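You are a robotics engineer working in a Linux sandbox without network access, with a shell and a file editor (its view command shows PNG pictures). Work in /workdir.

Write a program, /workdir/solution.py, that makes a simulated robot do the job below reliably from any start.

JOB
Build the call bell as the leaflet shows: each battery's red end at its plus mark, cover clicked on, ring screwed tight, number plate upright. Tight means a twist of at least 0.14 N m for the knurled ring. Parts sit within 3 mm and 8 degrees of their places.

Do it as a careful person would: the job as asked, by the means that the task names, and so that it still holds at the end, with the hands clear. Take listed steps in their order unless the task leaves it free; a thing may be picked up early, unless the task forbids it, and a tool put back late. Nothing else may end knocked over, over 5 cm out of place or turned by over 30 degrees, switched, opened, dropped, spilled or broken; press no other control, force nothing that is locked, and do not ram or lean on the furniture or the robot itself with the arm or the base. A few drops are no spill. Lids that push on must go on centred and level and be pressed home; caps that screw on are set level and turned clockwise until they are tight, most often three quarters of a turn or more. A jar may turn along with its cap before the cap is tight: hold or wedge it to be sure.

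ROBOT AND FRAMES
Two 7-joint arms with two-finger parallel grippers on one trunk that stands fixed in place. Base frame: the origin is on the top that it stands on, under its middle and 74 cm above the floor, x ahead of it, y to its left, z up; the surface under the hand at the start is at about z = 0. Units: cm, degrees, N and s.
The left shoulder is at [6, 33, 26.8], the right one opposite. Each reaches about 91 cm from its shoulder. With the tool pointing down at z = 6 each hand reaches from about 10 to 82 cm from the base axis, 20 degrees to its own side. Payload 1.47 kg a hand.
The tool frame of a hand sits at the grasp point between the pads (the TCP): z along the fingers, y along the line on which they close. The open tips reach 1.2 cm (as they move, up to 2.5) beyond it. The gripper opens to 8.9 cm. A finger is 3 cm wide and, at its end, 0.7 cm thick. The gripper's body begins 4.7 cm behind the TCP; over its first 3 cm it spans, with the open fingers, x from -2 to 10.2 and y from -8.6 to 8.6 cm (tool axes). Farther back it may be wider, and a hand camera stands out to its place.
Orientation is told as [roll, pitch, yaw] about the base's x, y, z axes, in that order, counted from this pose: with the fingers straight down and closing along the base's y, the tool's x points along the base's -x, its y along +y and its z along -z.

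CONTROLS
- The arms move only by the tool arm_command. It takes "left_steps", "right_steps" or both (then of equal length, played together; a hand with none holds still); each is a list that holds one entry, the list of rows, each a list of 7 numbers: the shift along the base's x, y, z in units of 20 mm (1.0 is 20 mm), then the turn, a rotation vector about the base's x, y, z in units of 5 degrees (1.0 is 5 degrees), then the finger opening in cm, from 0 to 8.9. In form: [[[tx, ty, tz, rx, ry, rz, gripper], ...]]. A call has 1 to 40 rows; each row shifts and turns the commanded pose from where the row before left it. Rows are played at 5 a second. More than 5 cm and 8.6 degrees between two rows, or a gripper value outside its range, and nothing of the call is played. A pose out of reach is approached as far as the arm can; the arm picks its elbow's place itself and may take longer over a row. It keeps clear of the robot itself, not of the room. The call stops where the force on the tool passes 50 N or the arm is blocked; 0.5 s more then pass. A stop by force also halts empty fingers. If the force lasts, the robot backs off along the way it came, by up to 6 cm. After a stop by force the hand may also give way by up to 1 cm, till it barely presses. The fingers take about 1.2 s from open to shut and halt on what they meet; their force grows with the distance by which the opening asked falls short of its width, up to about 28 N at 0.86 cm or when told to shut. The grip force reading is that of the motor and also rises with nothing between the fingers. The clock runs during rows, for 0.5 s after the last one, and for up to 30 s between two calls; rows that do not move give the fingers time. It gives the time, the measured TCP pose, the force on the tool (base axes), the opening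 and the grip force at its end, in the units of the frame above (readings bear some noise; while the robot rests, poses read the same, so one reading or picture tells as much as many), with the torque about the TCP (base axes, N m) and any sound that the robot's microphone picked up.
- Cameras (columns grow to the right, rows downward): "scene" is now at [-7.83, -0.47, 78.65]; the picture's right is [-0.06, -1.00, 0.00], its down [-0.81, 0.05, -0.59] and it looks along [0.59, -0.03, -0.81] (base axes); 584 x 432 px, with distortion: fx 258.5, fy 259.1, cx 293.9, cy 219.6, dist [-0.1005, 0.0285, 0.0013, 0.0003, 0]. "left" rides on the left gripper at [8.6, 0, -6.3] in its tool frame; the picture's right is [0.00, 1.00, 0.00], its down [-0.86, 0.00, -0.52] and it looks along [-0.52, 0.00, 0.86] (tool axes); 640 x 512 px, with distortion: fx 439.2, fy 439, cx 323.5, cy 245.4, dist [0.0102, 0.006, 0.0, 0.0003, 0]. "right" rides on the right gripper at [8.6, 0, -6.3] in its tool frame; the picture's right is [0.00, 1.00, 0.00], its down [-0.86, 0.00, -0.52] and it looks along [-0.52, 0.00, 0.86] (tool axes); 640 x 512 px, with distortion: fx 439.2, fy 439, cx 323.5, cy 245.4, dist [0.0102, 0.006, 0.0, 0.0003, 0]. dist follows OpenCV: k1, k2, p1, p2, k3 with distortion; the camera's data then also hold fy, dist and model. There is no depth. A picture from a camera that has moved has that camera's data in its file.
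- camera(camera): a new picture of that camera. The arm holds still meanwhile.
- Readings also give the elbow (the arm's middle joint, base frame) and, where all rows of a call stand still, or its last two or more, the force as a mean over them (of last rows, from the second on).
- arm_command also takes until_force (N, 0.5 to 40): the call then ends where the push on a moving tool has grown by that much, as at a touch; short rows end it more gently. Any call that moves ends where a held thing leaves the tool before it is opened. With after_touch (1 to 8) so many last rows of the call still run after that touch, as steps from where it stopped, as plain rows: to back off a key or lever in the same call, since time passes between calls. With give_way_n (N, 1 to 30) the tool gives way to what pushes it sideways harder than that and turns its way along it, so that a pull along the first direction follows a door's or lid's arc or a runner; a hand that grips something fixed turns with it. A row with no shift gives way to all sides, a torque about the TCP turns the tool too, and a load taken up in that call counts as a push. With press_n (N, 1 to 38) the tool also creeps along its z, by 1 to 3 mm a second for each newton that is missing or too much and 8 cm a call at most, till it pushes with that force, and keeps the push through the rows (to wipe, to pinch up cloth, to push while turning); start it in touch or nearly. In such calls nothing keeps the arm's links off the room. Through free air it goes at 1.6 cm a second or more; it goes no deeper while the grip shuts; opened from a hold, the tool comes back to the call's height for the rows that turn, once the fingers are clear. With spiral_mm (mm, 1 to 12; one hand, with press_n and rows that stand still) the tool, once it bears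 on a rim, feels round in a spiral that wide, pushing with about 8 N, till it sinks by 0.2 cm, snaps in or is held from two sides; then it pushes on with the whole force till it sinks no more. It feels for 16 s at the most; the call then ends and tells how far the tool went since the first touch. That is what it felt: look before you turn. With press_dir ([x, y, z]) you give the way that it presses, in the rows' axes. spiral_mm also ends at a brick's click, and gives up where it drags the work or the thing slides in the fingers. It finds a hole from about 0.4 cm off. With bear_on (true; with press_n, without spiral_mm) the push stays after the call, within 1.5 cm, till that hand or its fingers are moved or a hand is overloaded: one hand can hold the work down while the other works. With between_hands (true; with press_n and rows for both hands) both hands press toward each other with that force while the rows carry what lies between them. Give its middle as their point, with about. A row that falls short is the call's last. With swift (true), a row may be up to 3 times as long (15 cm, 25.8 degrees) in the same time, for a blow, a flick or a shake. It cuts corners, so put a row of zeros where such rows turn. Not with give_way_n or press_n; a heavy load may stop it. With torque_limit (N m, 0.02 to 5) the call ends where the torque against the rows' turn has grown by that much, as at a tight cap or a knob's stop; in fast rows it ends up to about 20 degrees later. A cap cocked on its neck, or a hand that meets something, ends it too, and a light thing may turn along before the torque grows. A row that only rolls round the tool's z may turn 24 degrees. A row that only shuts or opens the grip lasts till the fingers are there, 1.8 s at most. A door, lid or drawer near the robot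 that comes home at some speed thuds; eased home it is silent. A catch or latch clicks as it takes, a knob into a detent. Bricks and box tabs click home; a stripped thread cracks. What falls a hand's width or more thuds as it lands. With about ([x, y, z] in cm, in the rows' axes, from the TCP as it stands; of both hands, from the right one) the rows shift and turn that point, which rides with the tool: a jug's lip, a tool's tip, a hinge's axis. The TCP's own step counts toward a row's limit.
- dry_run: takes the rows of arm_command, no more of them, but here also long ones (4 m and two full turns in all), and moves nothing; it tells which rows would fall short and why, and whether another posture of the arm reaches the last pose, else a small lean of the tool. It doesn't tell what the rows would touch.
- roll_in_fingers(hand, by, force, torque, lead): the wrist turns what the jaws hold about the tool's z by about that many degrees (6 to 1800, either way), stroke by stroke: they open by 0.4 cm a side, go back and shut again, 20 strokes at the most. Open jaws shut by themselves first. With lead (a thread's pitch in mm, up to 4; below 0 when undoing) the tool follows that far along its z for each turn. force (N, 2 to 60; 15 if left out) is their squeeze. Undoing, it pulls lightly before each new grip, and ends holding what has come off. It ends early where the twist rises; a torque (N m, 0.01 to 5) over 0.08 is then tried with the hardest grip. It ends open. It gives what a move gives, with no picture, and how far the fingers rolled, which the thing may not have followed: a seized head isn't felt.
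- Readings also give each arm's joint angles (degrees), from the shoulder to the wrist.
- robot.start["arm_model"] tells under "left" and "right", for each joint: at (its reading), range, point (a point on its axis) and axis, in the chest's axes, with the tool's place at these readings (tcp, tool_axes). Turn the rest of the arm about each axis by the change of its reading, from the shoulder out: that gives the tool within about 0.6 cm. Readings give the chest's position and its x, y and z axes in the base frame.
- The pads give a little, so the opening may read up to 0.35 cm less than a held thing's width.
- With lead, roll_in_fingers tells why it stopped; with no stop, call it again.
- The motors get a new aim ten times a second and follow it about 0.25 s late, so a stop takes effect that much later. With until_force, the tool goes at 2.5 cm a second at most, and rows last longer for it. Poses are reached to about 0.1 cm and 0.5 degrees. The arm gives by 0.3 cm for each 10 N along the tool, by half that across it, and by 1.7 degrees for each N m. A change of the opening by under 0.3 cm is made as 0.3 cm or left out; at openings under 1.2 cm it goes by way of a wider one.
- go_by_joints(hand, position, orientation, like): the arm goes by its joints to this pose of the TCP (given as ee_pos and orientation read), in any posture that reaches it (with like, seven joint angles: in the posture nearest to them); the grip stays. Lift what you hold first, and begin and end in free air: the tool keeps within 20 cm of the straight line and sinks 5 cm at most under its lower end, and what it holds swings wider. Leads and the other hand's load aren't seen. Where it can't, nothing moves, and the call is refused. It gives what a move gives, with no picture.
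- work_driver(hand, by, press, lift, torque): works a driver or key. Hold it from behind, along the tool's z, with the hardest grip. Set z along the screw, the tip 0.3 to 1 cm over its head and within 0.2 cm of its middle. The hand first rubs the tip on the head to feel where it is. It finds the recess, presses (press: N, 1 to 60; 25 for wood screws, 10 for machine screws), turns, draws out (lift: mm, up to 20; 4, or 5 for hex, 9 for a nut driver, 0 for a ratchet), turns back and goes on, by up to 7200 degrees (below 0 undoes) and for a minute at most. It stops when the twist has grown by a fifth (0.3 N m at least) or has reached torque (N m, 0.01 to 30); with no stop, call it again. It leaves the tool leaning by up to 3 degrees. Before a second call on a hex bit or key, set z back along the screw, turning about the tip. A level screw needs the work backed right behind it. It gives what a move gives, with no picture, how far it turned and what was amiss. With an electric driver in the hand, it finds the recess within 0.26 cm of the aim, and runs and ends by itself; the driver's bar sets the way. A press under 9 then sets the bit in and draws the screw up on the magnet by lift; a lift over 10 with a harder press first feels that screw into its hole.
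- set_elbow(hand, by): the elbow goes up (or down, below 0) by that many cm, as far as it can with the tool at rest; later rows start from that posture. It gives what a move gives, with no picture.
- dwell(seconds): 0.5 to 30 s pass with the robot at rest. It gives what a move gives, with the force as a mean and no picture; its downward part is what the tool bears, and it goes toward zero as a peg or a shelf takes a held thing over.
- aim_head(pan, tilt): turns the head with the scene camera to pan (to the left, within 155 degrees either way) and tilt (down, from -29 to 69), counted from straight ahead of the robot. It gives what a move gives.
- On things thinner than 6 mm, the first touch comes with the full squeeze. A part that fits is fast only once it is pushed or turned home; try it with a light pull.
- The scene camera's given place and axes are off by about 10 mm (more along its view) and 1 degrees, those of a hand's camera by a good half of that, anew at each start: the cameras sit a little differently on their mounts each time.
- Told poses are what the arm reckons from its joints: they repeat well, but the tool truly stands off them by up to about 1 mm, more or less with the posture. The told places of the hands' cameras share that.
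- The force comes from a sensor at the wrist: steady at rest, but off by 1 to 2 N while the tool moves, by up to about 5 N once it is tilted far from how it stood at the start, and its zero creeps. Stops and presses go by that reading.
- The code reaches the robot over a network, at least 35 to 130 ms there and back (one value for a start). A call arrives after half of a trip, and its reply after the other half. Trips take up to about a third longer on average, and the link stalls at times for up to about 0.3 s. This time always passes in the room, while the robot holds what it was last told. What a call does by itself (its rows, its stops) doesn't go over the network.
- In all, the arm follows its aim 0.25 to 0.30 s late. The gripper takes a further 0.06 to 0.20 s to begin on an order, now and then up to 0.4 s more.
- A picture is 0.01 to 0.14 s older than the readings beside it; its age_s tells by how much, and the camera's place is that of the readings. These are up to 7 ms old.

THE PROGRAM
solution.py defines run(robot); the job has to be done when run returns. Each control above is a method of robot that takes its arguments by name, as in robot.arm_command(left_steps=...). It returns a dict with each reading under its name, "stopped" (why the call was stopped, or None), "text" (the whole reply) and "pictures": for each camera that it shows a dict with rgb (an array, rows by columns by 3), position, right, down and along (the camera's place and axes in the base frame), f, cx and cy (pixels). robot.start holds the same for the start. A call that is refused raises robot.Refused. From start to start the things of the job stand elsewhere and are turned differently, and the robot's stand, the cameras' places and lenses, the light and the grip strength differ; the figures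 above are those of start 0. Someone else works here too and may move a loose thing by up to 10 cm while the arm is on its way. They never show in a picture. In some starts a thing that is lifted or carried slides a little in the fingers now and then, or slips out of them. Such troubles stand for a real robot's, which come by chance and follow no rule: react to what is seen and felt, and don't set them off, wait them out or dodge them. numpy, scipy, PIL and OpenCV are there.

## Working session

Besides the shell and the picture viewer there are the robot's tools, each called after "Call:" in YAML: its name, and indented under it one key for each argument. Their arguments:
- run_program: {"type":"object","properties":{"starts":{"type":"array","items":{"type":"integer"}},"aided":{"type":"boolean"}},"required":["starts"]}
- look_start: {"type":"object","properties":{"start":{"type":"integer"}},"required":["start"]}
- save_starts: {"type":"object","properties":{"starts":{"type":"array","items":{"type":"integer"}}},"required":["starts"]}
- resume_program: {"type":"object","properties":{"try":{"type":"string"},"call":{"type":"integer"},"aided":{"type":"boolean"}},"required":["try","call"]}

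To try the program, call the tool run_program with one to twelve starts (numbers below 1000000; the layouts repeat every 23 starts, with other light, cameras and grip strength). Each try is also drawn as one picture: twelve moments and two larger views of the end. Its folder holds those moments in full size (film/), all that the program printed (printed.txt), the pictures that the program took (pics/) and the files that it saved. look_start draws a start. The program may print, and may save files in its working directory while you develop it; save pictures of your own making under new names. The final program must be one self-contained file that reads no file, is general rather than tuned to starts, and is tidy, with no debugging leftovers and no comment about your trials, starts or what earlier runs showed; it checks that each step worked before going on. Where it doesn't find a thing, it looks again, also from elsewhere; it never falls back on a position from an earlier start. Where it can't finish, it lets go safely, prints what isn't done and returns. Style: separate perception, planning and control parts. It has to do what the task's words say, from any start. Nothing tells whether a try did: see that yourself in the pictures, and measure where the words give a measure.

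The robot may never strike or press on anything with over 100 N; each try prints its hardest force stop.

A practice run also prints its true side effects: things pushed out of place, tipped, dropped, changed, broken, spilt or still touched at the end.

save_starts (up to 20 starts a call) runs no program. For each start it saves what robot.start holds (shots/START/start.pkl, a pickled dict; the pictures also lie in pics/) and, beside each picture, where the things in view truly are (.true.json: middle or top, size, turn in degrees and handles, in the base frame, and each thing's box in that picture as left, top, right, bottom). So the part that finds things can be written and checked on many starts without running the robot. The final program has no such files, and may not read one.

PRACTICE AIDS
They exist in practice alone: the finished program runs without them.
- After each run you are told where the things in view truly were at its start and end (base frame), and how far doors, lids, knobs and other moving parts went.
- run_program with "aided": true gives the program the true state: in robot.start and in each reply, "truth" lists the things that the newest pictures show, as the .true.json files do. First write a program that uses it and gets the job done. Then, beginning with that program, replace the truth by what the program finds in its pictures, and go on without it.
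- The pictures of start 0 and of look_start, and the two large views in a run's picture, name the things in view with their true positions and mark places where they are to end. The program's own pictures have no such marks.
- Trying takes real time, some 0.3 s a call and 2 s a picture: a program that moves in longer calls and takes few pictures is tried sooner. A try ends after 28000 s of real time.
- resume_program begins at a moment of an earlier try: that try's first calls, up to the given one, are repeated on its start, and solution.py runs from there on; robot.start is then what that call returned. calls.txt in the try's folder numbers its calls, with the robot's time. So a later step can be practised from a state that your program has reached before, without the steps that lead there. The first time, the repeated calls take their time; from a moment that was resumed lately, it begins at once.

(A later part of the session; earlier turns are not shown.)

```bash
cd /workdir && cat src/e_control.py src/f_scout.py
```

```text
# ======================================================================================
# Control
# ======================================================================================

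STILL, CLOCKWISE = np.zeros(6), np.array([0.0, 0, 0, 0, 0, -1])
ROW_UNITS, MOST_ROWS = np.array([2, 2, 2, 5, 5, 5]), 40
GIVE = 0.05  # cm by which the arm yields to each newton
DOWNWARD = [0.0, 0.0, -1.0]


class Link:
    """The line to the robot; it keeps the newest readings and what the microphone has picked up."""

    def __init__(self, robot):
        self.robot, self.readings = robot, robot.start
        self.heard = ""

    def call(self, name, **arguments):
        try:
            reply = getattr(self.robot, name)(**arguments)
        except self.robot.Refused as refusal:
            raise NoWay(f"{name} was refused: {refusal}") from None
        if "left_ee_pos" in reply:
            self.readings = reply
        self.heard += " ".join(line for line in reply["text"].splitlines() if line.startswith("heard"))
        return reply


class Arm:
    """One arm with its gripper, and what that holds.

    It remembers postures: those it has passed, those it was refused, and those it shuns since they led to nothing.
    """

    FLIP = turn(y=180)

    def __init__(self, link, hand):
        self.link, self.hand = link, hand
        self.chain = Chain(link.robot.start, hand)
        self.rest, self.trail, self.refused, self.shunned = self.joints, [], [], []
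        self.order = WIDE_OPEN
        self.load = self.grip = self.hold = None
        self.slid = False

    def read(self, name):
        return np.array(self.link.readings[f"{self.hand}_{name}"], float)

    @property
    def tool(self):
        axes = Rotation.from_euler("xyz", self.read("orientation"), degrees=True).as_matrix()
        return pose(self.read("ee_pos"), axes) @ self.FLIP

    @property
    def joints(self):
        return self.read("joint angles")

    @property
    def opening(self):
        return float(self.read("grip_width"))

    def holds(self, width):
        """Whether the fingers have halted on something of that width."""
        return max(width - 0.65, 0.12) < self.opening < width + 0.35

    def unload(self):
        """Gives up the load, and returns it."""
        part, self.load = self.load, None
        part.imprint = None
        return part

    def track_load(self):
        """Keeps the load's pose with the tool's, and notices when it has gone."""
        if self.load is not None:
            self.load.frame = self.tool @ self.hold
            if not self.holds(self.grip.width):
                part = self.unload()
                part.frame, part.astray = standing(*part.middle[:2], 0, yaw_of(part.frame)), True
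                raise Trouble(f"the {part.kind} slipped out of the fingers")

    def play(self, steps, **options):
        """Plays rows of shifts and turns; tells why they were stopped, or None."""
        rows = [[*step, float(self.order)] for step in (np.array(steps, float) / ROW_UNITS).tolist()]
        for first in range(0, len(rows), MOST_ROWS):
            options[f"{self.hand}_steps"] = [rows[first:first + MOST_ROWS]]
            stopped = self.link.call("arm_command", **options)["stopped"]
            self.track_load()
            if stopped:
                return stopped
        return None

    def line(self, goal, speed=10.0, **options):
        """Moves the tool straight to the goal at about speed cm a second."""
        offset, spin = difference(goal, self.tool)
        count = int(np.ceil(max(np.linalg.norm(offset) * 5 / speed, np.linalg.norm(spin) / 5, 1)))
        return self.play([np.r_[offset, spin] / count] * count + [STILL], **options)

    def rise(self, height, speed=6.0):
        return self.line(shift(z=height) @ self.tool, speed)

    def settle(self, goal):
        """Moves to the goal in free air and corrects what is left."""
        for _ in range(3):
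            offset, spin = difference(goal, self.tool)
            if np.linalg.norm(offset * (1, 1, 0.4)) < 0.06 and np.linalg.norm(spin) < 0.6:
                break
            if self.line(goal, 3.0, until_force=12):
                raise Trouble(f"the {self.hand} hand met something on its way")
        offset, spin = difference(goal, self.tool)
        if np.linalg.norm(offset) > 0.3 or np.linalg.norm(spin) > 3:
            raise NoWay(f"the {self.hand} arm fell short")

    def feel(self, goal, speed=0.6, force=4.5):
        """Moves slowly towards the goal till something is touched; tells how far above the goal the tool ends."""
        self.line(goal, speed, until_force=force)
        return self.tool[2, 3] - goal[2, 3]

    def press(self, force):
        """Pushes down ever harder, up to that force."""
        self.line(shift(z=-1.5 * GIVE * force - 0.9) @ self.tool, 0.5, until_force=force)

    def screw(self, angle, limit):
        """Turns clockwise with a light push; if the twist comes to the limit, nips up and tells the last twist."""
        idle = self.read("moment")[2]
        if not self.play([6 * CLOCKWISE] * (angle // 6), press_n=9, torque_limit=limit):
            return None
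        for _ in range(3):
            if self.read("moment")[2] - idle < 1.2 * limit:
                self.play([0.6 * CLOCKWISE] * 2 + [STILL] * 2)
        return self.read("moment")[2] - idle

    def wiggle_in(self, force):
        """Feels round for the way in, pushes down with that force and eases off; tells how low the tool came."""
        idle = self.read("ft_force")[2]
        self.play([STILL] * 10, press_n=force, press_dir=DOWNWARD, spiral_mm=2.5)
        height = self.tool[2, 3]
        self.play([np.r_[GIVE * np.clip(self.read("ft_force")[2] - idle - 2, 0, 50) * UP, 0, 0, 0] / 2] * 2)
        return height

    def open(self, opening):
        self.order = min(opening, WIDE_OPEN)
        if abs(self.opening - self.order) > 0.1:
            self.play([STILL] * 2)

    def go(self, joints):
        """Goes to a posture by the joints, in ever shorter legs where that is refused; notes where it cannot go."""
        tool = self.chain.forward(joints)[0][0]
        angles = Rotation.from_matrix((tool @ self.FLIP)[:3, :3]).as_euler("xyz", degrees=True)
        try:
            stopped = self.link.call("go_by_joints", hand=self.hand, position=tool[:3, 3].tolist(),
                                     orientation=angles.tolist(), like=joints.tolist())["stopped"]
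        except NoWay:
            if np.linalg.norm((joints - self.joints) * SWAY) < 36:
                self.refused.append(joints)
                raise
            self.go((self.joints + joints) / 2)
            return self.go(joints)
        self.trail.append(self.joints)
        self.track_load()
        if stopped or np.linalg.norm(self.tool[:3, 3] - tool[:3, 3]) > 1.5:
            self.refused.append(joints)
            raise NoWay(f"the {self.hand} arm did not get there")


class Mover:
    """Takes one arm at a time through free air; the other one waits at its rest."""

    def __init__(self, planner):
        self.planner, self.arms = planner, planner.arms
        self.active = self.arms[0]

    def clear_view(self):
        """Lifts both hands and takes them to rests at the sides."""
        for arm in self.arms:
            arm.rise(max(0.0, 38 - arm.tool[2, 3]), 12)
            arm.rest = arm.joints
        for arm in reversed(self.arms):
            self.follow(arm, [REST])
            arm.rest, arm.refused = arm.joints, []

    def follow(self, arm, postures):
        """Goes to the first of the postures to which there is a clear way; tells which one that was."""
        for index, joints in enumerate(postures[:6]):
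            for _ in range(4):
                stops = self.planner.route(arm, joints)
                if stops is None:
                    break
                with suppress(NoWay):
                    for stop in stops:
                        arm.go(stop)
                    return index
            arm.shunned.append(joints)
        raise NoWay(f"there is no clear way for the {arm.hand} arm")

    def park(self):
        if np.abs(self.active.joints - self.active.rest).max() > 10:
            self.follow(self.active, [self.active.rest])

    def travel(self, arm, postures):
        if arm is not self.active and len(postures):
            self.park()
            self.active = arm
        return self.follow(arm, postures)

    def by_turns(self):
        """The arms, the working one first."""
        return sorted(self.arms, key=lambda arm: arm is not self.active)


# ======================================================================================
# The job: looking around
# ======================================================================================

STATIONS = [(0, 38, 36), (0, 24, 8), (0, 46, 10), (0, 68, 10),
            (1, 26, -20), (0, 12, 14), (0, 62, 34), (0, 84, 8), (0, -10, 22),
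            (1, 48, -32), (1, 76, -18), (1, 12, -12), (1, -10, -22)]
CLOSE = (20, 27, 36)
KIT = {"battery": 2, "cover": 1, "module": 1, "button": 1, "ring": 1, "plate": 1}


class Scout:
    """Takes the pictures that perception needs, and keeps the world up to date."""

    def __init__(self, link, mover):
        self.link, self.mover, self.planner, self.arms = link, mover, mover.planner, mover.arms
        self.world = self.planner.world
        pictures = link.robot.start["pictures"]
        self.cameras = {arm: Camera(inverse(arm.tool) @ told_pose(pictures[arm.hand])) for arm in self.arms}
        self.foot, self.fitted = Thing("foot"), []

    def robot_bodies(self, looking=None):
        bodies = [solid.corners() for solid in MAST]
        for arm in self.arms:
            bodies += arm.chain.bodies(arm.joints)[:1 if arm is looking else None]
        return bodies

    def snap(self, arm):
        picture = self.link.call("camera", camera=arm.hand)["pictures"][arm.hand]
        return View(self.cameras[arm], picture, arm.opening, self.robot_bodies(arm))

    def look_at(self, arm, target, distances, earlier=(), **options):
        eyes = [view.eye for view in earlier]
        self.mover.travel(arm, self.planner.viewpoints(arm, target, distances, eyes, **options))
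        if arm.load is None and arm.opening < 1:
            arm.open(4.0)
        return self.snap(arm)

    def overview(self):
        """A picture from the head."""
        self.link.call("aim_head", pan=10, tilt=60)
        picture = self.link.call("camera", camera="scene")["pictures"]["scene"]
        view = View(Camera(), picture, robot_bodies=self.robot_bodies())
        view.camera.table = table_colour([view])
        return view

    def tour(self, stations, earlier=()):
        """Wide views from those of the stations that can be reached; a camera's first ones also calibrate it."""
        views = []
        for index, x, y in stations:
            try:
                views.append(self.look_at(self.arms[index], np.array([x, y, 0.0]), [52], earlier, tilts=(0, 10, 20)))
            except NoWay:
                continue
        for camera in {view.camera for view in views if not view.camera.calibrated}:
            calibrate(camera, [view for view in views if view.camera is camera])
        return views

    def survey(self):
        """Finds the whole kit and what stands around it; returns the ways to the plus marks."""
        self.mover.clear_view()
        overview, views, stations = self.overview(), self.tour(STATIONS[:4]), STATIONS[4:]
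        while True:
            leaflets = search_for(Thing("leaflet"), views + [overview], [])[:1]
            feet = search_for(self.foot, views, leaflets)
            if leaflets and feet or not stations:
                break
            views += self.tour([stations.pop(0)])
        if not feet:
            raise Lost("the foot is nowhere to be seen")
        self.foot.frame = feet[0].frame
        fit_edges(self.foot, views, leaflets, ON_TABLE)
        for leaflet in leaflets:
            leaflet.frame = Search(leaflet, views, []).refine(leaflet.frame, (1.2, 1.2, 0, 0, 0, 2)).frame
        self.world.things, self.world.unseen = leaflets + [self.foot], 8.0
        while not self.take_stock(views) and stations:
            views += self.tour([stations.pop(0)])
        self.world.unseen = 0.0
        return self.read_marks()

    def take_stock(self, views):
        """Finds the boards, the parts and the cloth afresh; tells whether nothing is missing."""
        things = self.world.things = self.world.all("leaflet", "foot")
        things += find_boards(views, things)
        for kind, count in list(KIT.items())[:-1]:
            things += search_for(Thing(kind), views, things)[:count]
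        for board in self.world.all("parts board"):
            things += filter(None, [find_plate(board, views, self.world.besides(board))])
        for board in self.world.all("battery board"):
            face_cradles(board, views, self.world.besides(board))
        self.world.cloth = find_cloth(views, things)
        print("stock", [(t.kind, t.middle.round(1).tolist(), round(yaw_of(t.frame)), round(t.score, 2)) for t in things])  # DEV
        return all(len(self.world.all(kind)) == count for kind, count in KIT.items())

    def read_marks(self):
        """Looks at the foot from close by till its pose and plus marks are clear; returns the ways to the marks."""
        seen = []
        for _ in range(4):
            arm, views = self.close_views(self.foot.middle, seen)
            if self.refit(self.foot, views):
                seen += views
                ways = find_plus_marks(self.foot, seen)
                if ways:
                    return ways
            else:
                self.find_foot(arm, views[-1])
                seen = []
        raise Trouble("the plus marks cannot be made out")

    def prepare(self, arm):
        """Makes sure that the arm's camera is calibrated."""
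        stations = [station for station in STATIONS if self.arms[station[0]] is arm]
        while not self.cameras[arm].calibrated:
            if not stations:
                raise NoWay(f"the {arm.hand} camera could not be calibrated")
            self.tour([stations.pop(0)])

    def find_again(self, thing, arm, views):
        """Searches for a thing that has moved: in these views, then around its last place, then everywhere."""
        def tries():
            yield views
            wide = []
            for distance in (38, 48):
                if self.planner.viewpoints(arm, thing.middle, [distance]):
                    wide.append(self.look_at(arm, thing.middle, [distance], wide))
                    yield wide
            for stations in 2 * [STATIONS[:4], STATIONS[5:9], STATIONS[4:5] + STATIONS[9:]]:
                latest = self.tour([each for each in stations if arm.load is None or self.arms[each[0]] is arm], wide)
                wide = wide + latest
                yield latest

        others = self.world.besides(thing)
        on_foot = self.world.besides(thing, self.foot) + self.mounted()
        for group in filter(None, tries()):
            found = search_for(thing, group, others)
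            if not found and thing is not self.foot:
                found = search_for(thing, group, on_foot, lambda places: self.foot.distance(places) < 1.0, FOOT_LEVELS)
            if not found and thing.kind == "plate":
                found = [plate for board in self.world.all("parts board")
                         if (plate := find_plate(board, group, self.world.besides(board, thing)))]
            print("again", thing.kind, [(t.middle.round(1).tolist(), round(t.score, 2)) for t in found])  # DEV
            if found:
                thing.frame = found[0].frame
                return
        raise Lost(f"the {thing.kind} is nowhere to be seen")

    def close_views(self, target, earlier=()):
        """Two close views of a spot from different sides, by the working arm if it can."""
        for arm in self.mover.by_turns():
            if self.planner.viewpoints(arm, target, CLOSE):
                with suppress(NoWay):
                    self.prepare(arm)
                    first = self.look_at(arm, target, CLOSE, earlier)
                    return arm, [first, self.look_at(arm, target, CLOSE, [*earlier, first])]
        raise NoWay("no hand can get a look at it")

    def locate(self, part, seats):
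        """Finds exactly how a part lies, which may be in one of these seats on the foot, and the things beside it."""
        doubtful = []
        for enough in np.linspace(0.57, 0.47, 6):
            expected, (arm, views) = part.frame, self.close_views(part.middle, doubtful)
            if self.foot.distance(part.middle) < 3.5 and not self.refit(self.foot, views):
                self.find_foot(arm, views[-1])
            twins = [other for other in self.mounted() if other.kind == part.kind]
            scores = pin_down(part, views, self.world.besides(part) + twins, [self.foot.frame @ seat for seat in seats])
            print("locate", part.kind, part.middle, "yaw %.1f tilt %.1f" % (yaw_of(part.frame), angle_between(part.frame[:3, 2], UP)), scores)  # DEV
            if scores.min() > 0.33 and scores.mean() > enough:
                for board in self.world.all("battery board", "parts board"):
                    if board.distance(part.middle) < 3.5 and self.refit(board, views) and board.shape.studs:
                        face_cradles(board, views, self.world.besides(board))
                        print("   board", board.middle, yaw_of(board.frame))  # DEV
                return
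            part.frame, part.astray = expected, True
            doubtful = views if scores.max() > 0.5 and not doubtful else []
            if not doubtful:
                self.find_again(part, arm, views[-1:])
        raise Trouble(f"the {part.kind} cannot be made out clearly")

    def refit(self, thing, views):
        """Corrects the pose of the foot or a board; tells whether the views show it about where it was."""
        fit = thing.at(thing.frame)
        shares = fit_edges(fit, views, self.world.besides(thing), ON_TABLE, (8, 5, 3, 1.5))
        print("   refit", thing.kind, shares, np.r_[difference(fit.frame, thing.frame)])  # DEV
        if shares.mean() > 0.35:
            thing.frame = standing(*fit.frame[:2, 3], 0, yaw_of(fit.frame))
        return shares.mean() > 0.35

    def find_foot(self, arm, view):
        """Finds the foot after it has been moved."""
        for _ in range(3):
            self.find_again(self.foot, arm, [view])
            view = self.look_at(arm, self.foot.middle, [26, 34])
            if follow_foot(self.foot, view, self.world.besides(self.foot)):
                return
        raise Trouble("the foot cannot be made out clearly")

    def check_foot(self, arm, view):
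        """Corrects the foot's pose by a view from above it, or finds it again and gives up the present move."""
        if not follow_foot(self.foot, view, self.world.besides(self.foot)):
            self.find_foot(arm, view)
            raise Trouble("the foot has been moved")

    def check_part(self, arm, part):
        """Corrects a part's pose by a view from right above it."""
        view, seen = self.snap(arm), part.at(part.frame)
        share = fit_edges(seen, [view], self.world.besides(part), (0.15, 0.15, 0.01, 0.3, 0.3, 2), (6, 4, 2, 1.5))[0]
        print("   check", part.kind, "%.2f" % share, np.r_[difference(seen.frame, part.frame)])  # DEV
        if share < 0.33 or np.linalg.norm(seen.middle - part.middle) > 0.45:
            part.astray = True
            raise Trouble(f"the {part.kind} is no longer where it was")
        part.frame = seen.frame

    def note_load(self, arm, doubt=0.12):
        """Notes how a part sits in the fingers while it rests on its support."""
        view = self.snap(arm)
        arm.load.frame = view.tool @ arm.hold
        take_imprint(arm.load, view, self.world.besides(arm.load), doubt)
        arm.hold, arm.slid = inverse(view.tool) @ arm.load.frame, False

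    def check_load(self, arm):
        """Finds how the load sits in the fingers now, but for the plate, which shows its edge; returns the view."""
        view = self.snap(arm)
        arm.load.frame = view.tool @ arm.hold
        if arm.load.kind != "plate":
            arm.slid |= fit_load(arm.load, view)
            arm.hold = inverse(view.tool) @ arm.load.frame
        return view

    def mount(self, part, seat):
        """Notes that a part now belongs to the foot."""
        self.world.things.remove(part)
        self.fitted.append((part.kind, seat))
        self.foot.shape = foot_shape([(SHAPES[kind], frame) for kind, frame in self.fitted])

    def mounted(self):
        """The parts that belong to the foot."""
        return [Thing(kind, self.foot.frame @ seat) for kind, seat in self.fitted]
```

```bash
cd /workdir && cat src/c3_scene.py; cat ed.py; cat p1.py | head -20; cat build.sh final.sh
```

```text
# ======================================================================================
# Perception: what stands where
# ======================================================================================

LEVELS, FOOT_LEVELS = (0.0, 1.0), (FLOOR, 2.4, 3.5)
CONVINCING = 0.55
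ON_TABLE = (0.3, 0.3, 0.01, 0.03, 0.03, 2)


def table_colour(views):
    """The commonest colour of the top in front of the robot."""
    spots = grid(np.arange(12.0, 80), np.arange(-30.0, 35), [0])
    samples = []
    for view in views:
        pixels = view.project(spots)
        samples.append(view.read(view.rgb, pixels[view.read(open_pixels(view, ()), pixels) > 0]) + 1)
    samples = np.concatenate(samples)
    samples = samples[samples.sum(1) > 0.6 * np.median(samples.sum(1))]
    hues = np.log(samples[:, [0, 2]] / samples[:, 1:2])
    near = cKDTree(hues).query_ball_point(hues[::10], 0.05)
    return np.median(samples[max(near, key=len)], axis=0)


def within_reach(places):
    return (places[:, 0] > -30) & (np.linalg.norm(places[:, :2], axis=1) < 105) & (np.abs(places[:, 1]) < 68)


def sightings(thing, views, others, allowed, levels, count):
    """Poses in which the views may show a thing, best first; one that is astray may be in any lie that it can keep."""
    finds = []
    for lie in thing.shape.lies[int(thing.kind == "plate"):None if thing.astray else 1]:
        search = Search(thing, views, others, fallen=thing.astray)
        finds += search.find([shift(z=level) @ lie for level in levels], allowed, count)
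    return sorted(finds, key=lambda find: -find.score)


def search_for(thing, views, others, allowed=within_reach, levels=LEVELS):
    """The convincing finds of a thing on the table or, if it is a part, at one of the levels; best first."""
    found = []
    for find in sightings(thing, views, others, allowed, levels if thing.kind in PARTS else [0.0], 4):
        if find.score > CONVINCING - 0.15 * (thing.kind == "leaflet") and all(
                np.linalg.norm(find.middle - other.middle) > 0.55 * thing.shape.reach for other in found):
            found.append(find)
    return found


def find_boards(views, others):
    """The two boards: of all that look like one, the best two that do not overlap."""
    pairs = [(a, b) for a in search_for(Thing("battery board"), views, others) + [None]
             for b in search_for(Thing("parts board"), views, others) + [None]
             if a is None or b is None or np.linalg.norm(a.middle - b.middle) > 14]
    boards = [board for board in max(pairs, key=lambda pair: sum(b.score for b in pair if b)) if board]
    for board in boards:
        fit_edges(board, views, others, ON_TABLE)
    return boards


def face_cradles(board, views, others):
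    """Turns the battery board so that its posts are on the side where the views show them."""
    feet = np.array([stud.frame[:3, 3] for stud in board.shape.studs])
    sides = [board.frame, board.frame @ turn(z=180)]
    contrasts = []
    for frame in sides:
        values = [0.0]
        for view in views:
            patches = apply(frame, feet[:, None] + spread_over(0.45, 0.55, [-0.2], 7))
            shown = view.shows(patches.reshape(-1, 3), others).reshape(patches.shape[:2]).all(1)
            greys = np.log(view.read(view.rgb, view.project(patches[shown])).sum(-1) + 20)
            values += list(greys.std(1))
        contrasts.append(np.median(values))
    board.frame = sides[int(np.argmax(contrasts))]


def find_plate(board, views, others):
    """The plate in its stand, at either side of the parts board; the board is turned to match."""
    search = Search(Thing("plate"), views, others)
    tries = []
    for side in (board.frame, board.frame @ turn(z=180)):
        plate = search.refine(side @ STAND, (0.25, 0.25, 0, 1, 1, 1.5), 6)
        plate.score = search.score(plate)
        tries.append((plate, side))
    plate, board.frame = max(tries, key=lambda pair: pair[0].score)
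    return plate if plate.score > 0.45 else None


def find_cloth(views, things):
    """Points that fill the room which the red cloth may take up, or None."""
    step = 1.25
    xs, ys = np.arange(0, 115, step), np.arange(-60, 75, step)
    points = grid(xs, ys, np.arange(0.6, 13.5, step))
    votes, vetoes = np.zeros(len(points), bool), np.zeros(len(points), bool)
    for view in views:
        mask = cv2.morphologyEx(np.uint8(likeness(view, "cloth") > 0.5), cv2.MORPH_CLOSE, np.ones((11, 11)))
        pixels = view.project(points)
        shown = view.read(open_pixels(view, things), pixels) > 0
        votes |= shown & (view.read(mask, pixels) > 0)
        vetoes |= shown & (view.read(mask, pixels) == 0)
    filled = (votes & ~vetoes).reshape(len(xs), len(ys), -1)
    _, labels, stats, _ = cv2.connectedComponentsWithStats(np.uint8(filled[..., :2].any(2)))
    ground = (labels > 0) & (stats[labels, cv2.CC_STAT_AREA] * step ** 2 > 50)
    heights = 1.5 + 1.7 * step * distance_transform_edt(ground)
    filled &= ground[..., None] & (points[:, 2].reshape(filled.shape) < heights[..., None])
    return cKDTree(points[filled.ravel()]) if filled.any() else None


def find_plus_marks(foot, views):
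    """For each battery bay, the way along the foot's y (1 or -1) to its red plus mark; None if that is not clear."""
    cross = np.r_[spread_over(0.4, 0, [1.7]), spread_over(0, 0.4, [1.7])]
    ways = []
    for bay in BAYS:
        redness = []
        for way in (-1, 1):
            points = apply(foot.frame, cross + (bay, HOLDER[1] + 1.63 * way, 0))
            colours = np.concatenate([view.read(view.rgb, view.project(points[view.shows(points, [foot])]))
                                      for view in views])
            redness.append(np.median(colours[:, 0] - colours[:, 1]) if len(colours) else np.nan)
        if not abs(redness[1] - redness[0]) > 8:
            return None
        ways.append(1 if redness[1] > redness[0] else -1)
    return ways


def calibrate(camera, views):
    """Learns from a hand camera's first views how it shows the table and, by the wide open fingers, how it sits."""
    views = camera.first_views = camera.first_views + views
    camera.table = table_colour(views)
    if len(views) < 3:
        return
    blend, tool = copy.copy(views[0]), views[0].tool
    blend.rgb, blend.tool, blend.robot_bodies, blend.cache = np.mean([view.rgb for view in views], 0), None, [], {}
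    search, fits = Search(Thing("fingers"), [blend], ()), []
    for scale in (0.5, 0.8, 1.0, 1.2):
        fit = search.refine(tool, scale * np.array((0.8, 0.8, 0.8, 1, 1, 1)), 18, 300)
        fits.append((fit_edges(fit, [blend], (), (1, 1, 1, 2, 2, 2), (8, 4, 2, 1.5), spacing=2.0)[0], fit))
    share, fit = max(fits, key=lambda pair: pair[0])
    if share > 0.7:
        camera.error, camera.calibrated = inverse(blend.told) @ tool @ inverse(fit.frame) @ blend.frame, True
    print("calibrate", np.array([f[0] for f in fits]), np.r_[difference(camera.error, np.eye(4))].round(4).tolist())  # DEV


def straightened(thing):
    """The thing as it is or, if it is round, spun about its axis so that its y is level."""
    axis, (x, y, z) = thing.shape.axis, thing.frame[2, :3]
    if axis is None:
        return thing
    spin = np.degrees(np.arctan2(y, x) if axis else np.arctan2(-y, z))
    return thing.at(turned_about(thing.middle, spin * thing.frame[:3, axis], thing.frame))


def levelled(thing, levels):
    """The thing's pose if it lies flat at one of the levels, or None if it clearly does not."""
    thing = straightened(thing)
    tilt = angle_between(thing.up, UP)
    frame = turned_about(thing.middle, unit(np.cross(thing.up, UP)) * tilt, thing.frame)
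    sink = min((level + thing.lie[2, 3] - frame[2, 3] for level in levels), key=abs, default=np.inf)
    return shift(z=sink) @ frame if tilt < (15 if thing.shape.soft else 7) and abs(sink) < 0.45 else None


def pattern_match(part, views, others):
    """How clearly the views show the part's pattern where it would be; below zero, they show that it is not there."""
    points, total = apply(part.frame, part.shape.falls.pattern), 0.0
    for view in views if len(points) else ():
        pixels = view.project(points[view.shows(points, others) & ~part.hides(view.eye, points, -0.04)])
        own_edges = view.project(apply(part.frame, outline(part, view, (), 2.0)[0]))
        pixels = pixels[cdist(pixels, own_edges).min(1, initial=9) > 3]
        total += ((view.read(edge_distances(view).min(0), pixels) < 2) - 0.3).sum() / len(points)
    return total / len(views)


def free_fit(part, views, others, supports):
    """The share of agreeing edges and the best fit of a part in all freedoms; one astray is tried in all lies."""
    def nearby(places):
        return np.linalg.norm((places - part.middle)[:, :2], axis=1) < 7

    apart = [other for other in others if other not in supports]
    starts = [(part, scale) for scale in (1.0, 1.0, 1.3, 0.3)]
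    if part.astray:
        finds = sightings(part, views, apart, nearby, LEVELS + FOOT_LEVELS * len(supports), 1)
        starts += [(find, scale) for find in finds[:12] if find.score > finds[0].score - 0.2 for scale in (1.0, 0.3)]
    fits = []
    for start, scale in starts:
        on_edge = part.kind == "plate" and start.upright
        spread = np.array((0.5, 0.3, 0.4, 3, 8, 4) if on_edge else (0.5, 0.5, 0.5, 14, 14, 8))
        search = Search(start, views, apart, supports)
        fit = straightened(search.refine(start.frame, scale * spread, 15, axes=start.frame[:3, :3]))
        share = fit_edges(fit, views, others, (0.3, 0.3, 0.3, 4, 4, 4)).mean()
        fits.append((share + part.astray * (search.score(fit) + pattern_match(fit, views, others)), share, fit))
    return max(fits, key=lambda each: each[0])[1:]


def pin_down(thing, views, others, seats=()):
    """Fits a part to close views, starting from its pose; returns its score in each view.

    A pose that is level, on the table, a board or one of the seats, is preferred if it fits about as well.
    """
    supports = [other for other in others if other.kind == "foot" and other.distance(thing.middle) < 3.5]
    apart = [other for other in others if other not in supports]
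    share, best = free_fit(thing, views, others, supports)
    levels = [seat[2, 3] for seat in seats if np.linalg.norm((seat - best.frame)[:2, 3]) < 0.5]
    on_foot = levels or any(foot.distance(np.r_[best.middle[:2], best.heights.min()]) < 0.3 for foot in supports)
    frame = levelled(best, levels if on_foot else LEVELS)
    if frame is not None:
        flat = thing.at(frame)
        flat_share = fit_edges(flat, views, others, (0.3, 0.3, 0.04, 0.05, 0.05, 3), (4, 3, 2, 1.5)).mean()
        print("   level %.2f %.2f tilt %.1f" % (flat_share, share, angle_between(best.frame[:3, 2], UP)))  # DEV
        if flat_share > share - 0.12:
            best = flat
        elif -0.15 < flat.middle[2] - best.middle[2] < (0.15 if on_foot else np.inf):
            best = thing.at(frame)
    thing.frame = shift(z=max(0.0, -best.heights.min())) @ straightened(best).frame
    return np.array([Search(thing, [view], apart, supports).score(best) for view in views])


def take_imprint(part, view, others, doubt):
    """Fits a held part whose place along the pads is in doubt, and notes every edge that it shows between them."""
    across, part.imprint = view.tool[:3, 1], None
    along = unit(np.cross(across, UP))
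    level = np.c_[along, across, np.cross(along, across)]
    if doubt > 0.3:
        part.frame = Search(part, [view], ()).refine(part.frame, (doubt, 0.02, 0.02, 0, 0.3, 0), 15, axes=level).frame
    fit_edges(part, [view], others, (0.12, 0.05, 0.004, 0.1, 0.4, 0.3), (6, 4, 2, 1.5), level)
    edges, direction = edge_pixels(view)
    pixels, normals = np.argwhere(edges)[:, ::-1], np.c_[np.cos(direction[edges]), np.sin(direction[edges])]
    inside = part.hides(view.eye, view.eye + 30 * view.rays(pixels), 0.06)
    points, turned = outline(part, view, (), 2.0)
    covered = ~view.shows(apply(part.frame, points), others)
    points, turned = points[covered], turned[covered]
    if inside.any():
        pixels, normals = pixels[inside][::1 + inside.sum() // 500], normals[inside][::1 + inside.sum() // 500]
        pixels, found = nearest_edges(view, pixels, normals, 1.5)
        track = view.eye + np.arange(4, 18, 0.05)[:, None] * view.rays(pixels)[:, None]
        spots = track[np.arange(len(track)), np.maximum(part.distance(track), 0).argmin(1)]
        found &= view.shows(spots, others)
        points, turned = np.r_[points, apply(inverse(part.frame), spots[found])], np.r_[turned, normals[found]]
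    part.imprint = points, turned
    print("   imprint", part.kind, len(points), (np.abs(turned[:, 1]) > 0.5).sum())  # DEV


def imprint_match(part, view):
    """The share of the imprint's crosswise edges, which any slide between the pads would move, that the view shows."""
    points, normals = outline(part, view, ())
    crosswise = np.abs(normals[:, 1]) > 0.5
    if not crosswise.any():
        return 0.0
    pixels = view.project(apply(part.frame, points[crosswise]))
    edges, found = nearest_edges(view, pixels, normals[crosswise], 2)
    return float((found & (np.linalg.norm(edges - pixels, axis=1) < 1.2)).mean())


def fit_load(part, view):
    """Follows a part where it has clearly moved between the pads; tells whether it has slid or swung by much."""
    axes, steady = view.tool[:3, :3], imprint_match(part, view)
    fits = [(max(steady + 0.2, 0.55), part)]
    for scale in (0.2, 0.5, 1.0, 1.5) if steady < 0.65 else ():
        spread = scale * np.array((0.5, 0.02, 0.5, 0.3, 10, 0.3))
        slid = Search(part, [view], ()).refine(part.frame, spread, 15, axes=axes)
        fit_edges(slid, [view], (), (0.2, 0.03, 0.2, 0.2, 3, 0.2), axes=axes)
        offset, spin = difference(slid.frame, part.frame)
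        fits.append((imprint_match(slid, view) - 0.08 * np.linalg.norm(offset) - 0.005 * np.linalg.norm(spin), slid))
    best = max(fits, key=lambda pair: pair[0])[1]
    offset, spin = (axes.T @ change for change in difference(best.frame, part.frame))
    print("   load", part.kind, "steady %.2f" % steady, np.array([f[0] for f in fits]), "change", offset, spin)  # DEV
    part.frame = best.frame
    return np.hypot(offset[0], offset[2]) > 0.2 or abs(spin[1]) > 3


def follow_foot(foot, view, others):
    """Corrects the foot's pose by one close view; tells whether the view shows it about where it was."""
    fits = []
    for start in (foot.frame, Search(foot, [view], others).refine(foot.frame, (0.4, 0.4, 0, 0, 0, 2), 9).frame):
        fit = foot.at(start)
        share = fit_edges(fit, [view], others, (0.2, 0.2, 0.02, 0.08, 0.08, 1), (6, 4, 2, 1.5))[0]
        fits.append((share + 0.05 * (start is foot.frame), fit))
    share, fit = max(fits, key=lambda pair: pair[0])
    print("   foot", np.array([f[0] for f in fits]), "change", np.r_[difference(fit.frame, foot.frame)])  # DEV
    if share > 0.4:
        foot.frame = standing(*fit.frame[:2, 3], 0, yaw_of(fit.frame))
    return share > 0.4


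import sys
def ed(f,*pairs):
    f='src/'+f if not f.startswith('/') else f
    s=open(f).read()
    for a,b in zip(pairs[::2],pairs[1::2]):
        if s.count(a)!=1: print('!!',s.count(a),f,a[:70]); continue
        s=s.replace(a,b)
    open(f,'w').write(s)
from ed import ed
ed('d_planning.py',
'''    def gaps(self, points, skip=()):
        """The distance from each point to the table or the nearest thing on it; the leaflet gets a margin higher up."""
        gaps = points[..., 2].copy()
        for thing in self.world.besides(*skip):
            near = np.linalg.norm(points - thing.middle, axis=-1) - thing.shape.reach - 1 < np.minimum(gaps, 12)
            margin = ramp(points[near][:, 2], 3, 6) if thing.kind == "leaflet" else 0.0
            gaps[near] = np.minimum(gaps[near], thing.distance(points[near]) - margin)
''','''    def gaps(self, points, skip):
        """The distance from each point to the table or the nearest thing on it."""
        return np.minimum(self.low_gaps(points, skip), self.leaflet_gaps(points))

    def leaflet_gaps(self, points):
        """The distance from each point to the leaflet, which gets a margin higher up."""
        leaflet = self.world.first("leaflet")
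        return leaflet.distance(points) - ramp(points[..., 2], 3, 6) if leaflet else np.full(points.shape[:-1], 12.0)

    def low_gaps(self, points, skip):
        """The distance from each point to the table or the nearest thing on it but for the leaflet."""
#!/bin/sh
cat src/*.py dev.py > solution.py && python -m py_compile solution.py && python -m pyflakes solution.py 2>/dev/null | head
#!/bin/sh
python - <<'PY'
import glob
parts=[''.join(l for l in open(f) if not l.rstrip().endswith('# DEV')).strip('\n') for f in sorted(glob.glob('src/*.py'))]
open('solution.py','w').write('\n\n\n'.join(parts)+'\n')
PY
python -m py_compile solution.py && wc -l solution.py
```

```bash
cd /workdir && cp -r src src_v8 && python sc.py 034_start151 | tail -45 | cut -c1-200; echo ------; python sc.py 034_start146 | tail -28 | cut -c1-200
```

```text
22/p9 bat (38.9 19.0 1.7) y-123 t0 s80/75 plan 3.9 chk0.89 held l25 w1.36 i170 pl0.7 SLID [-0.08 0. 0.12] [ 0.18 -1.2 -0.09] touch0.53 touchcpu0.0>-0.17
47/p15 bat (50.8 4.8 2.4) y-165 t0 s76/82 pressed-0.03
58/p17 bat (50.8 4.7 2.4) y-164 t0 s80/74
62/p19 bat (28.6 13.3 1.7) y-35 t0 s73/79 plan 9.9 chk0.91 [the fingers did not close on it]
74/p22 bat (28.9 14.7 2.5) y142 t86 s0/0 again[33.3,10.1,1.7],0.81
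78/p24 bat (33.4 10.1 1.7) y-35 t0 s78/78 plan 6.3 chk0.89 held l17 w1.36 i296 pl2.1 touch0.52 touchcpu0.0>-0.03
104/p30 bat (49.5 7.5 2.4) y16 t0 s78/79 pressed-0.07
116/p32 bat (49.5 7.4 2.4) y15 t0 s80/74
121/p34 cov (29.8 3.9 2.0) y38 t0 s81/81 plan 0.8 chk0.95 held l0 w6.4 i414 pl0.6 touch0.04
149/p40 cov (49.9 6.2 2.5) y105 t0 s80/81 pressed-0.06
160/p42 cov (49.9 6.2 2.4) y104 t0 s82/81
164/p44 mod (62.9 19.0 1.8) y-77 t30 s80/79 plan 1.5 chk0.91 held l30 w3.92 i452 pl0.2 touch-0.04
188/p50 mod (48.1 13.3 2.4) y-56 t0 s72/70
192/p52 but (62.8 -1.3 1.6) y52 t28 s77/79 plan 3.9 chk0.57 held l4 w3.08 i385 pl0.3 SLID [-0.02 -0. 0.42] [-0.15 1.97 -0.06] touch-0.04
225/p58 but (48.0 13.3 3.7) y180 t0 s78/75
229/p60 rin (74.8 11.9 2.0) y116 t0 s82/79 plan 1.9 chk0.80 held l12 w5.56 i394 pl0.4 touch-0.04
253/p66 rin (48.0 13.3 3.0) y102 t0 s76/71 st210:0.00 st210:0.00 st210:0.00 st210:0.23
299/p72 pla (70.8 2.8 3.9) y-167 t0 s82/69 plan 1.9 chk0.88 held l12 w0.48 i287 pl0.5 [the plate slipped out of the fingers]
313/p76 pla (66.5 7.3 0.8) y54 t79 s49/37 again again[55.0,0.9,0.2],0.8 again[44.7,5.8,1.9],0.65
321/p80 pla (55.0 0.9 0.2) y-126 t90 s79/76 plan 8.0 chk0.64 [the fingers met something on the way down]
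331/p83 pla (55.1 0.9 0.2) y54 t90 s75/74 plan 11.0 chk0.59 [the fingers met something on the way down]
342/p86 pla (55.0 0.9 0.2) y-126 t90 s79/71 plan 8.3 chk0.67 [the fingers met something on the way down]
353/p89 pla (55.0 0.9 0.2) y-126 t90 s80/69 plan 11.3 chk0.77 [the fingers met something on the way down]
364/p92 pla (55.0 0.8 0.2) y54 t90 s81/69 plan 14.2 chk0.65 [the fingers met something on the way down]
374/p95 pla (55.0 0.9 0.2) y-126 t90 s80/72 plan 14.3 chk0.62 [the fingers met something on the way down]
383/p98 pla (55.0 0.9 0.2) y54 t90 s81/65 plan 16.8 chk0.77 [the fingers met something on the way down]
392/p101 pla (55.1 0.9 0.2) y54 t90 s76/73 plan 17.3 chk0.59 [the fingers met something on the way down]
401/p104 pla (55.0 0.9 0.2) y54 t90 s80/71 plan 20.0 chk0.69 [the fingers met something on the way down]
412/p107 pla (55.0 0.9 0.2) y-126 t90 s79/73 plan 20.3 chk0.61 [the fingers met something on the way down]
421/p110 pla (55.0 0.9 0.2) y-126 t90 s79/72 plan 23.0 chk0.74 [the fingers met something on the way down]
431/p113 pla (55.0 0.9 0.2) y-126 t90 s79/72 plan 23.3 chk0.66 [the fingers met something on the way down]
441/p116 pla (55.0 0.9 0.2) y-126 t90 s78/70 plan 25.9 chk0.57 [the fingers met something on the way down]
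451/p119 pla (55.0 0.9 0.2) y-126 t90 s80/71 plan 26.3 chk0.74 [the fingers met something on the way down]
460/p122 pla (55.0 0.9 0.2) y-126 t90 s78/72 plan 29.1 chk0.68 [the fingers met something on the way down]
471/p125 pla (55.0 0.9 0.2) y54 t90 s79/68 plan 29.3 chk0.72 [the fingers met something on the way down]
481/p128 pla (55.0 0.9 0.2) y54 t90 s79/70 plan 31.9 chk0.76 [the fingers met something on the way down]
491/p131 pla (55.0 0.9 0.2) y-126 t90 s79/73 plan 32.3 chk0.65 [the fingers met something on the way down]
502/p134 pla (55.0 0.9 0.2) y-126 t90 s81/71 plan 34.4 chk0.80 [the fingers met something on the way down]
513/p137 pla (55.0 0.9 0.2) y-126 t90 s80/77 plan 34.9 chk0.78 [the fingers met something on the way down]
522/p140 pla (55.0 0.9 0.2) y-126 t90 s83/75 plan 35.1 chk0.76 [the fingers met something on the way down]
533/p143 pla (55.0 0.8 0.2) y-126 t90 s78/72 plan 35.3 chk0.63 [the fingers met something on the way down]
543/p146 pla (55.0 0.9 0.2) y-126 t90 s77/72 plan 35.6 chk0.88 [the fingers met something on the way down] [plate (the plate could not be fitted)]
------

22/p9 bat (37.3 22.9 0.7) y-176 t0 s76/80 plan 5.7 chk0.91 held l-25 w1.36 i331 pl0.9 touch0.56 touchcpu0.0>-0.16
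53/p15 bat (55.7 8.0 2.4) y-60 t0 s63/70 pressed0.01
65/p17 bat (55.7 8.0 2.3) y-60 t0 s75/78
69/p19 bat (25.8 15.9 1.7) y-28 t0 s67/54 plan 6.4 chk0.85 held l-17 w1.36 i278 pl1.6 touch0.54 touchcpu0.0>-0.07
101/p25 bat (53.5 6.5 2.4) y120 t0 s77/77 pressed-0.01
114/p27 bat (53.4 6.5 2.2) y120 t0 s71/73
118/p29 cov (33.5 3.9 1.9) y103 t0 s77/83 plan 1.3 chk0.87 held l0 w5.6 i321 pl0.6 touch1.17 touchcpu0.0>-0.15
151/p35 cov (54.2 7.5 2.4) y-149 t0 s71/80 pressed0.01
162/p37 cov (54.2 7.4 2.3) y-150 t1 s77/76
166/p39 mod (71.4 18.6 2.0) y148 t0 s63/69 plan 1.2 chk0.93 held l-0 w3.88 i438 pl0.2 SLID [0. 0. 0.54] [-0. -0.1 -0.08] touch0.49 touchcpu0.0>-0.03
197/p45 mod (47.9 3.7 2.4) y-109 t0 s70/64
201/p47 but (78.3 14.1 1.7) y-40 t0 s81/84 plan 2.2 chk0.97 held l12 w3.16 i344 pl0.4 touch-0.04
227/p53 but (48.0 3.6 3.7) y-73 t0 s68/76
231/p55 rin (71.3 8.9 1.9) y87 t0 s73/73 plan 1.1 chk0.83 held l0 w5.6 i440 pl0.5 touch-0.07
256/p61 rin (47.9 3.9 2.9) y176 t0 s73/64 st210:0.00 st210:0.00 st210:0.00 st210:0.24
301/p67 pla (71.0 2.4 3.9) y177 t0 s80/73 plan 2.9 chk0.84 held l12 w0.48 i182 pl1.2 [the left hand met something on its way] pl0.4 [the left hand met something on its way] [the plate slipped out of t
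330/p73 pla (42.0 21.6 0.2) y127 t90 s70/66 plan 7.1 chk1.00 held l46 w5.8 i379 pl3.7 again[51.8,14.7,1.9],0.61 [the foot has been moved] pl3.4 touch-0.02
367/p81 pla (49.1 17.4 4.3) y-136 t0 s76/85 [The call bell is built.]
```

```bash
cd /workdir && sed -n 1,400p src/b_models.py | grep -n -A75 '^class Thing' ; grep -n -i 'plate\|STAND\|SLOT' src/b_models.py
```

```text
152:class Thing:
153-    """A thing on the table, as far as the robot knows it.
154-
155-    While it is held, the imprint stands for its outline. A part that is astray may lie in any way.
156-    """
157-
158-    def __init__(self, kind, frame=np.eye(4)):
159-        self.kind, self.shape, self.frame = kind, SHAPES[kind], frame
160-        self.score, self.imprint, self.astray = 0.0, None, False
161-
162-    def at(self, frame):
163-        """The same thing in another pose."""
164-        result = copy.copy(self)
165-        result.frame = frame
166-        return result
167-
168-    @property
169-    def middle(self):
170-        return apply(self.frame, self.shape.middle)
171-
172-    @property
173-    def lie(self):
174-        """The one of the shape's lies that is nearest to its pose."""
175-        return max(self.shape.lies, key=lambda lie: lie[2, :3] @ self.frame[2, :3])
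176-
177-    @property
178-    def upright(self):
179-        return self.lie is self.shape.lies[0]
180-
181-    @property
182-    def up(self):
183-        """The way that leads off the face on which it lies."""
184-        return self.frame[:3, :3] @ self.lie[2, :3]
185-
186-    @property
187-    def heights(self):
188-        return apply(self.frame, self.shape.corners)[:, 2]
189-
190-    def distance(self, points):
191-        local = apply(inverse(self.frame), points)
192-        return np.min([solid.distance(local) for solid in self.shape.solids + self.shape.studs], axis=0)
193-
194-    def may_hide(self, eye, points):
195-        rays, to_middle = unit(points - eye), self.middle - eye
196-        return (np.linalg.norm(np.cross(rays, to_middle), axis=1) < self.shape.reach + 1).any()
197-
198-    def hides(self, eye, points, swell):
199-        back = inverse(self.frame)
200-        eye, points = apply(back, eye), apply(back, points)
201-        return np.any([solid.hides(eye, points, swell) for solid in self.shape.solids + self.shape.studs], axis=0)
202-
203-
204-class World:
205-    """All that has been found on the table; up to the height unseen, there may be more."""
206-
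207-    def __init__(self):
208-        self.things = []
209-        self.cloth = None
210-        self.unseen = 28.0
211-
212-    def all(self, *kinds):
213-        return [thing for thing in self.things if thing.kind in kinds]
214-
215-    def first(self, kind):
216-        return next(iter(self.all(kind)), None)
217-
218-    def besides(self, *things):
219-        return [thing for thing in self.things if thing not in things]
220-
221-
222-MAST = [Drum(4.8, (0, 4.8)), Drum(4.2, (4.8, 8)),
223-        Box((-14, 7.1), (-2.6, 2.6), (8, 10.8)), Box((-10, 2.2), (-2.2, 2.2), (10.8, 70))]
224-EASY_RANGE = np.array([(-170, 170), (-63, 110), (-90, 90), (29, 170), (-170, 170), (-90, 170), (-166, 166)])
225-WIDE_OPEN = 8.9
226-PAD_HALF = 1.55
227-CAMERA_MOUNT = shift(8.6, 0, -6.3) @ turn(y=-31.1) @ turn(z=90)
21:    solids show their edges, marks are outlines on them, studs only stand in the way;
55:HOLDER, COLLAR, SLOT = (3.7, -1.2), (-3.7, -1.2), (0.0, 3.9)
70:    slot = Box(around(SLOT[0], 3.25), around(SLOT[1], 0.6), (FLOOR, 2.35))
71:    mouth = Mark(grid(around(SLOT[0], 2.96), around(SLOT[1], 0.3), [2.35])[[0, 1, 3, 2, 0]])
72:    solids, studs = [base, holder, slot, Drum(2.36, (FLOOR, 1.96), COLLAR, 2.02)], posts(BAYS, HOLDER[1], (1.7, 2.4))
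117:def plate_shape():
140:    "plate": plate_shape(),
148:PARTS = ("battery", "cover", "module", "button", "ring", "plate")
149:STAND = shift(0, 7.5, 1.0)
155:    While it is held, the imprint stands for its outline. A part that is astray may lie in any way.
```

```bash
cd /workdir && ls -d */*034_start151* */*034_start142* 2>/dev/null; ls $(ls -d */*034_start151* | head -1) | head; cat dev.py; sed -n 1,195p src/c2_search.py | grep -n 'def \|"""'
```

```text
runs/034_start142
runs/034_start151
calls.txt
film
film.png
loads.pkl
log.txt
pics
printed.txt
solution.py
start.pkl
state022.pkl


# ---- development wrapper (not part of the final program) ----
import pickle as _pickle, time as _time
np.set_printoptions(precision=2, suppress=True, linewidth=200)
import builtins as _b
_log = None; _P = []
def print(*a, **k):
    global _log
    if _log is None: _log = open('log.txt', 'w', buffering=1)
    _b.print(*a, file=_log)
    if str(a[0]).startswith(('Not done', 'The call bell')): _b.print(*a)
class _Proxy:
    def __init__(s, robot):
        s._r = robot; s.start = robot.start; s.Refused = robot.Refused; s.last = robot.start; s.n = 0; s.calls = 0; s.tag = ''; s.cpu = _time.process_time()
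    def __getattr__(s, name):
        def call(**k):
            s.calls += 1
            cpu = _time.process_time() - s.cpu
            try:
                o = getattr(s._r, name)(**k)
            except s.Refused as e:
                print('   #%d %s REFUSED %s' % (s.calls, name, str(e)[:200]), np.array(k.get('position', [0])), np.array(k.get('like', [0]))); raise
            if 'left_ee_pos' in o: s.last = o
            if name == 'camera':
                s.truth = o.get('truth'); s.n += 1; c = k['camera']; p = dict(o['pictures'][c])
                cv2.imwrite('v%03d.png' % s.n, p.pop('rgb')[:, :, ::-1])
                _pickle.dump(dict(camera=c, picture=p, truth=o.get('truth'), tag=s.tag, last={a: b for a, b in s.last.items() if a not in ('pictures', 'truth', 'arm_model')}), open('v%03d.pkl' % s.n, 'wb'))
                print('   #%d picture %d %s cpu %.1f' % (s.calls, s.n, c, cpu))
            elif name in ('arm_command', 'go_by_joints'):
                h = k.get('hand') or ('left' if 'left_steps' in k else 'right')
                extra = [l[:230].replace('the force on the tool changed by as much as was asked; the commanded pose now lies on the row\'s line, as far along as the tool go','TOUCH') for l in o['text'].split('\n') if not l.startswith(('left_', 'right_', 'clock', 'chest', 'head')) and 'joints allow' not in l and not l.startswith('stops so far')]
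                opts = {a: b for a, b in k.items() if a not in ('left_steps', 'right_steps', 'hand', 'position', 'orientation', 'like')}
                print('   #%d t%.0f cpu%.1f %s %s' % (s.calls, o['clock'], cpu, name[:2], h[0]), o[h + '_ee_pos'], o[h + '_orientation'], 'F', o[h + '_ft_force'], 'Mz', o[h + '_moment'][2], 'w', o[h + '_grip_width'],
                      *(['q', np.round(o[h + '_joint angles']).astype(int).tolist(), 'dq', int(np.abs(np.array(o[h + '_joint angles']) - k['like']).max())] if 'like' in k else []), opts or '', extra or '')
            s.cpu = _time.process_time()
            return o
        return call
_run = run
def run(robot):
    _pickle.dump({a: b for a, b in robot.start.items() if a != 'pictures'}, open('start.pkl', 'wb'))
    try:
        _P.append(_Proxy(robot)); _run(_P[0])
    except Exception:
        import traceback; print(traceback.format_exc()); raise
_transfers = Planner.transfers
def _dump(self, arms, part, goals, *asides):
    link = arms[0].link; w = self.world
    _pickle.dump(dict(things=[(t.kind, t.frame) for t in w.things], part=w.things.index(part), cloth=None if w.cloth is None else w.cloth.data, goals=goals,
                      rests=[a.rest for a in self.arms], last={a: b for a, b in link.readings.items() if a not in ('pictures', 'truth', 'arm_model')}), open('state%03d.pkl' % link.robot.calls, 'wb'))
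    return _transfers(self, arms, part, goals, *asides)
Planner.transfers = _dump
_fit_load, _imprint = fit_load, take_imprint
_loads = []
def _note(tag, part, view, before):
    _loads.append(dict(tag=tag, kind=part.kind, n=_P[0].n, before=before, after=part.frame, error=view.camera.error, imprint=part.imprint)); _pickle.dump(_loads, open('loads.pkl', 'wb'))
def fit_load(part, view):
    before = part.frame; r = _fit_load(part, view); _note('fit', part, view, before); _truth(part); return r
def take_imprint(part, view, *a):
    before = part.frame; _imprint(part, view, *a); _note('imprint', part, view, before); _truth(part)
_NAMES = {'bell battery': 'battery', 'battery cover': 'cover', 'radio module': 'module', 'bell button': 'button', 'knurled ring': 'ring', 'table number plate': 'plate'}
def _truth(part):
    c = [np.array(t['centre']) - part.middle for t in _P[0].truth or [] if _NAMES.get(t['name']) == part.kind]
    if c: print('      true-est', min(c, key=np.linalg.norm))
5:def ramp(values, zero, one):
9:def tones(view):
10:    """Lightness, redness and blueness of each pixel, on a log scale on which the table is zero."""
15:def likeness(view, colour):
16:    """How much each pixel looks like that colour, from 0 to 1."""
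41:def lettering(view, light):
42:    """How much each pixel seems to lie among thin dark strokes on a light ground."""
48:def edge_pixels(view):
49:    """Which pixels lie on an edge, and for each pixel the direction of the normal."""
59:def edge_distances(view):
60:    """For eight directions of the normal, each pixel's distance from the nearest edge that runs so."""
69:def open_pixels(view, things):
70:    """The part of the picture that shows neither the robot nor one of the things."""
86:def scatter(frame, pivot, values):
87:    """Copies of a pose, each shifted and turned about the pivot by a row of values."""
96:    """Looks for a thing in some views, leaving out the other things' pixels and what lies behind its supports."""
98:    def __init__(self, thing, views, others, supports=(), fallen=False):
106:    def colour_score(self, frames):
107:        """For each pose, how well the colours are there where the thing would have them."""
119:    def edge_score(self, frames, outlines, slack):
120:        """For each pose, the share of its outlines that lies within about slack cm of an edge."""
133:    def outlines(self, thing):
140:    def score(self, thing):
144:    def refine(self, frame, spread, rounds=12, count=160, axes=np.eye(3)):
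145:        """The best pose near the given one, by drawing poses ever closer around the best ones."""
161:    def guesses(self, rests, allowed, count, draws=2500):
162:        """Likely poses, each one of the resting poses shifted and turned on the table, that lie well apart."""
183:    def find(self, rests, allowed, count):
184:        """Where the views may show the thing."""
```

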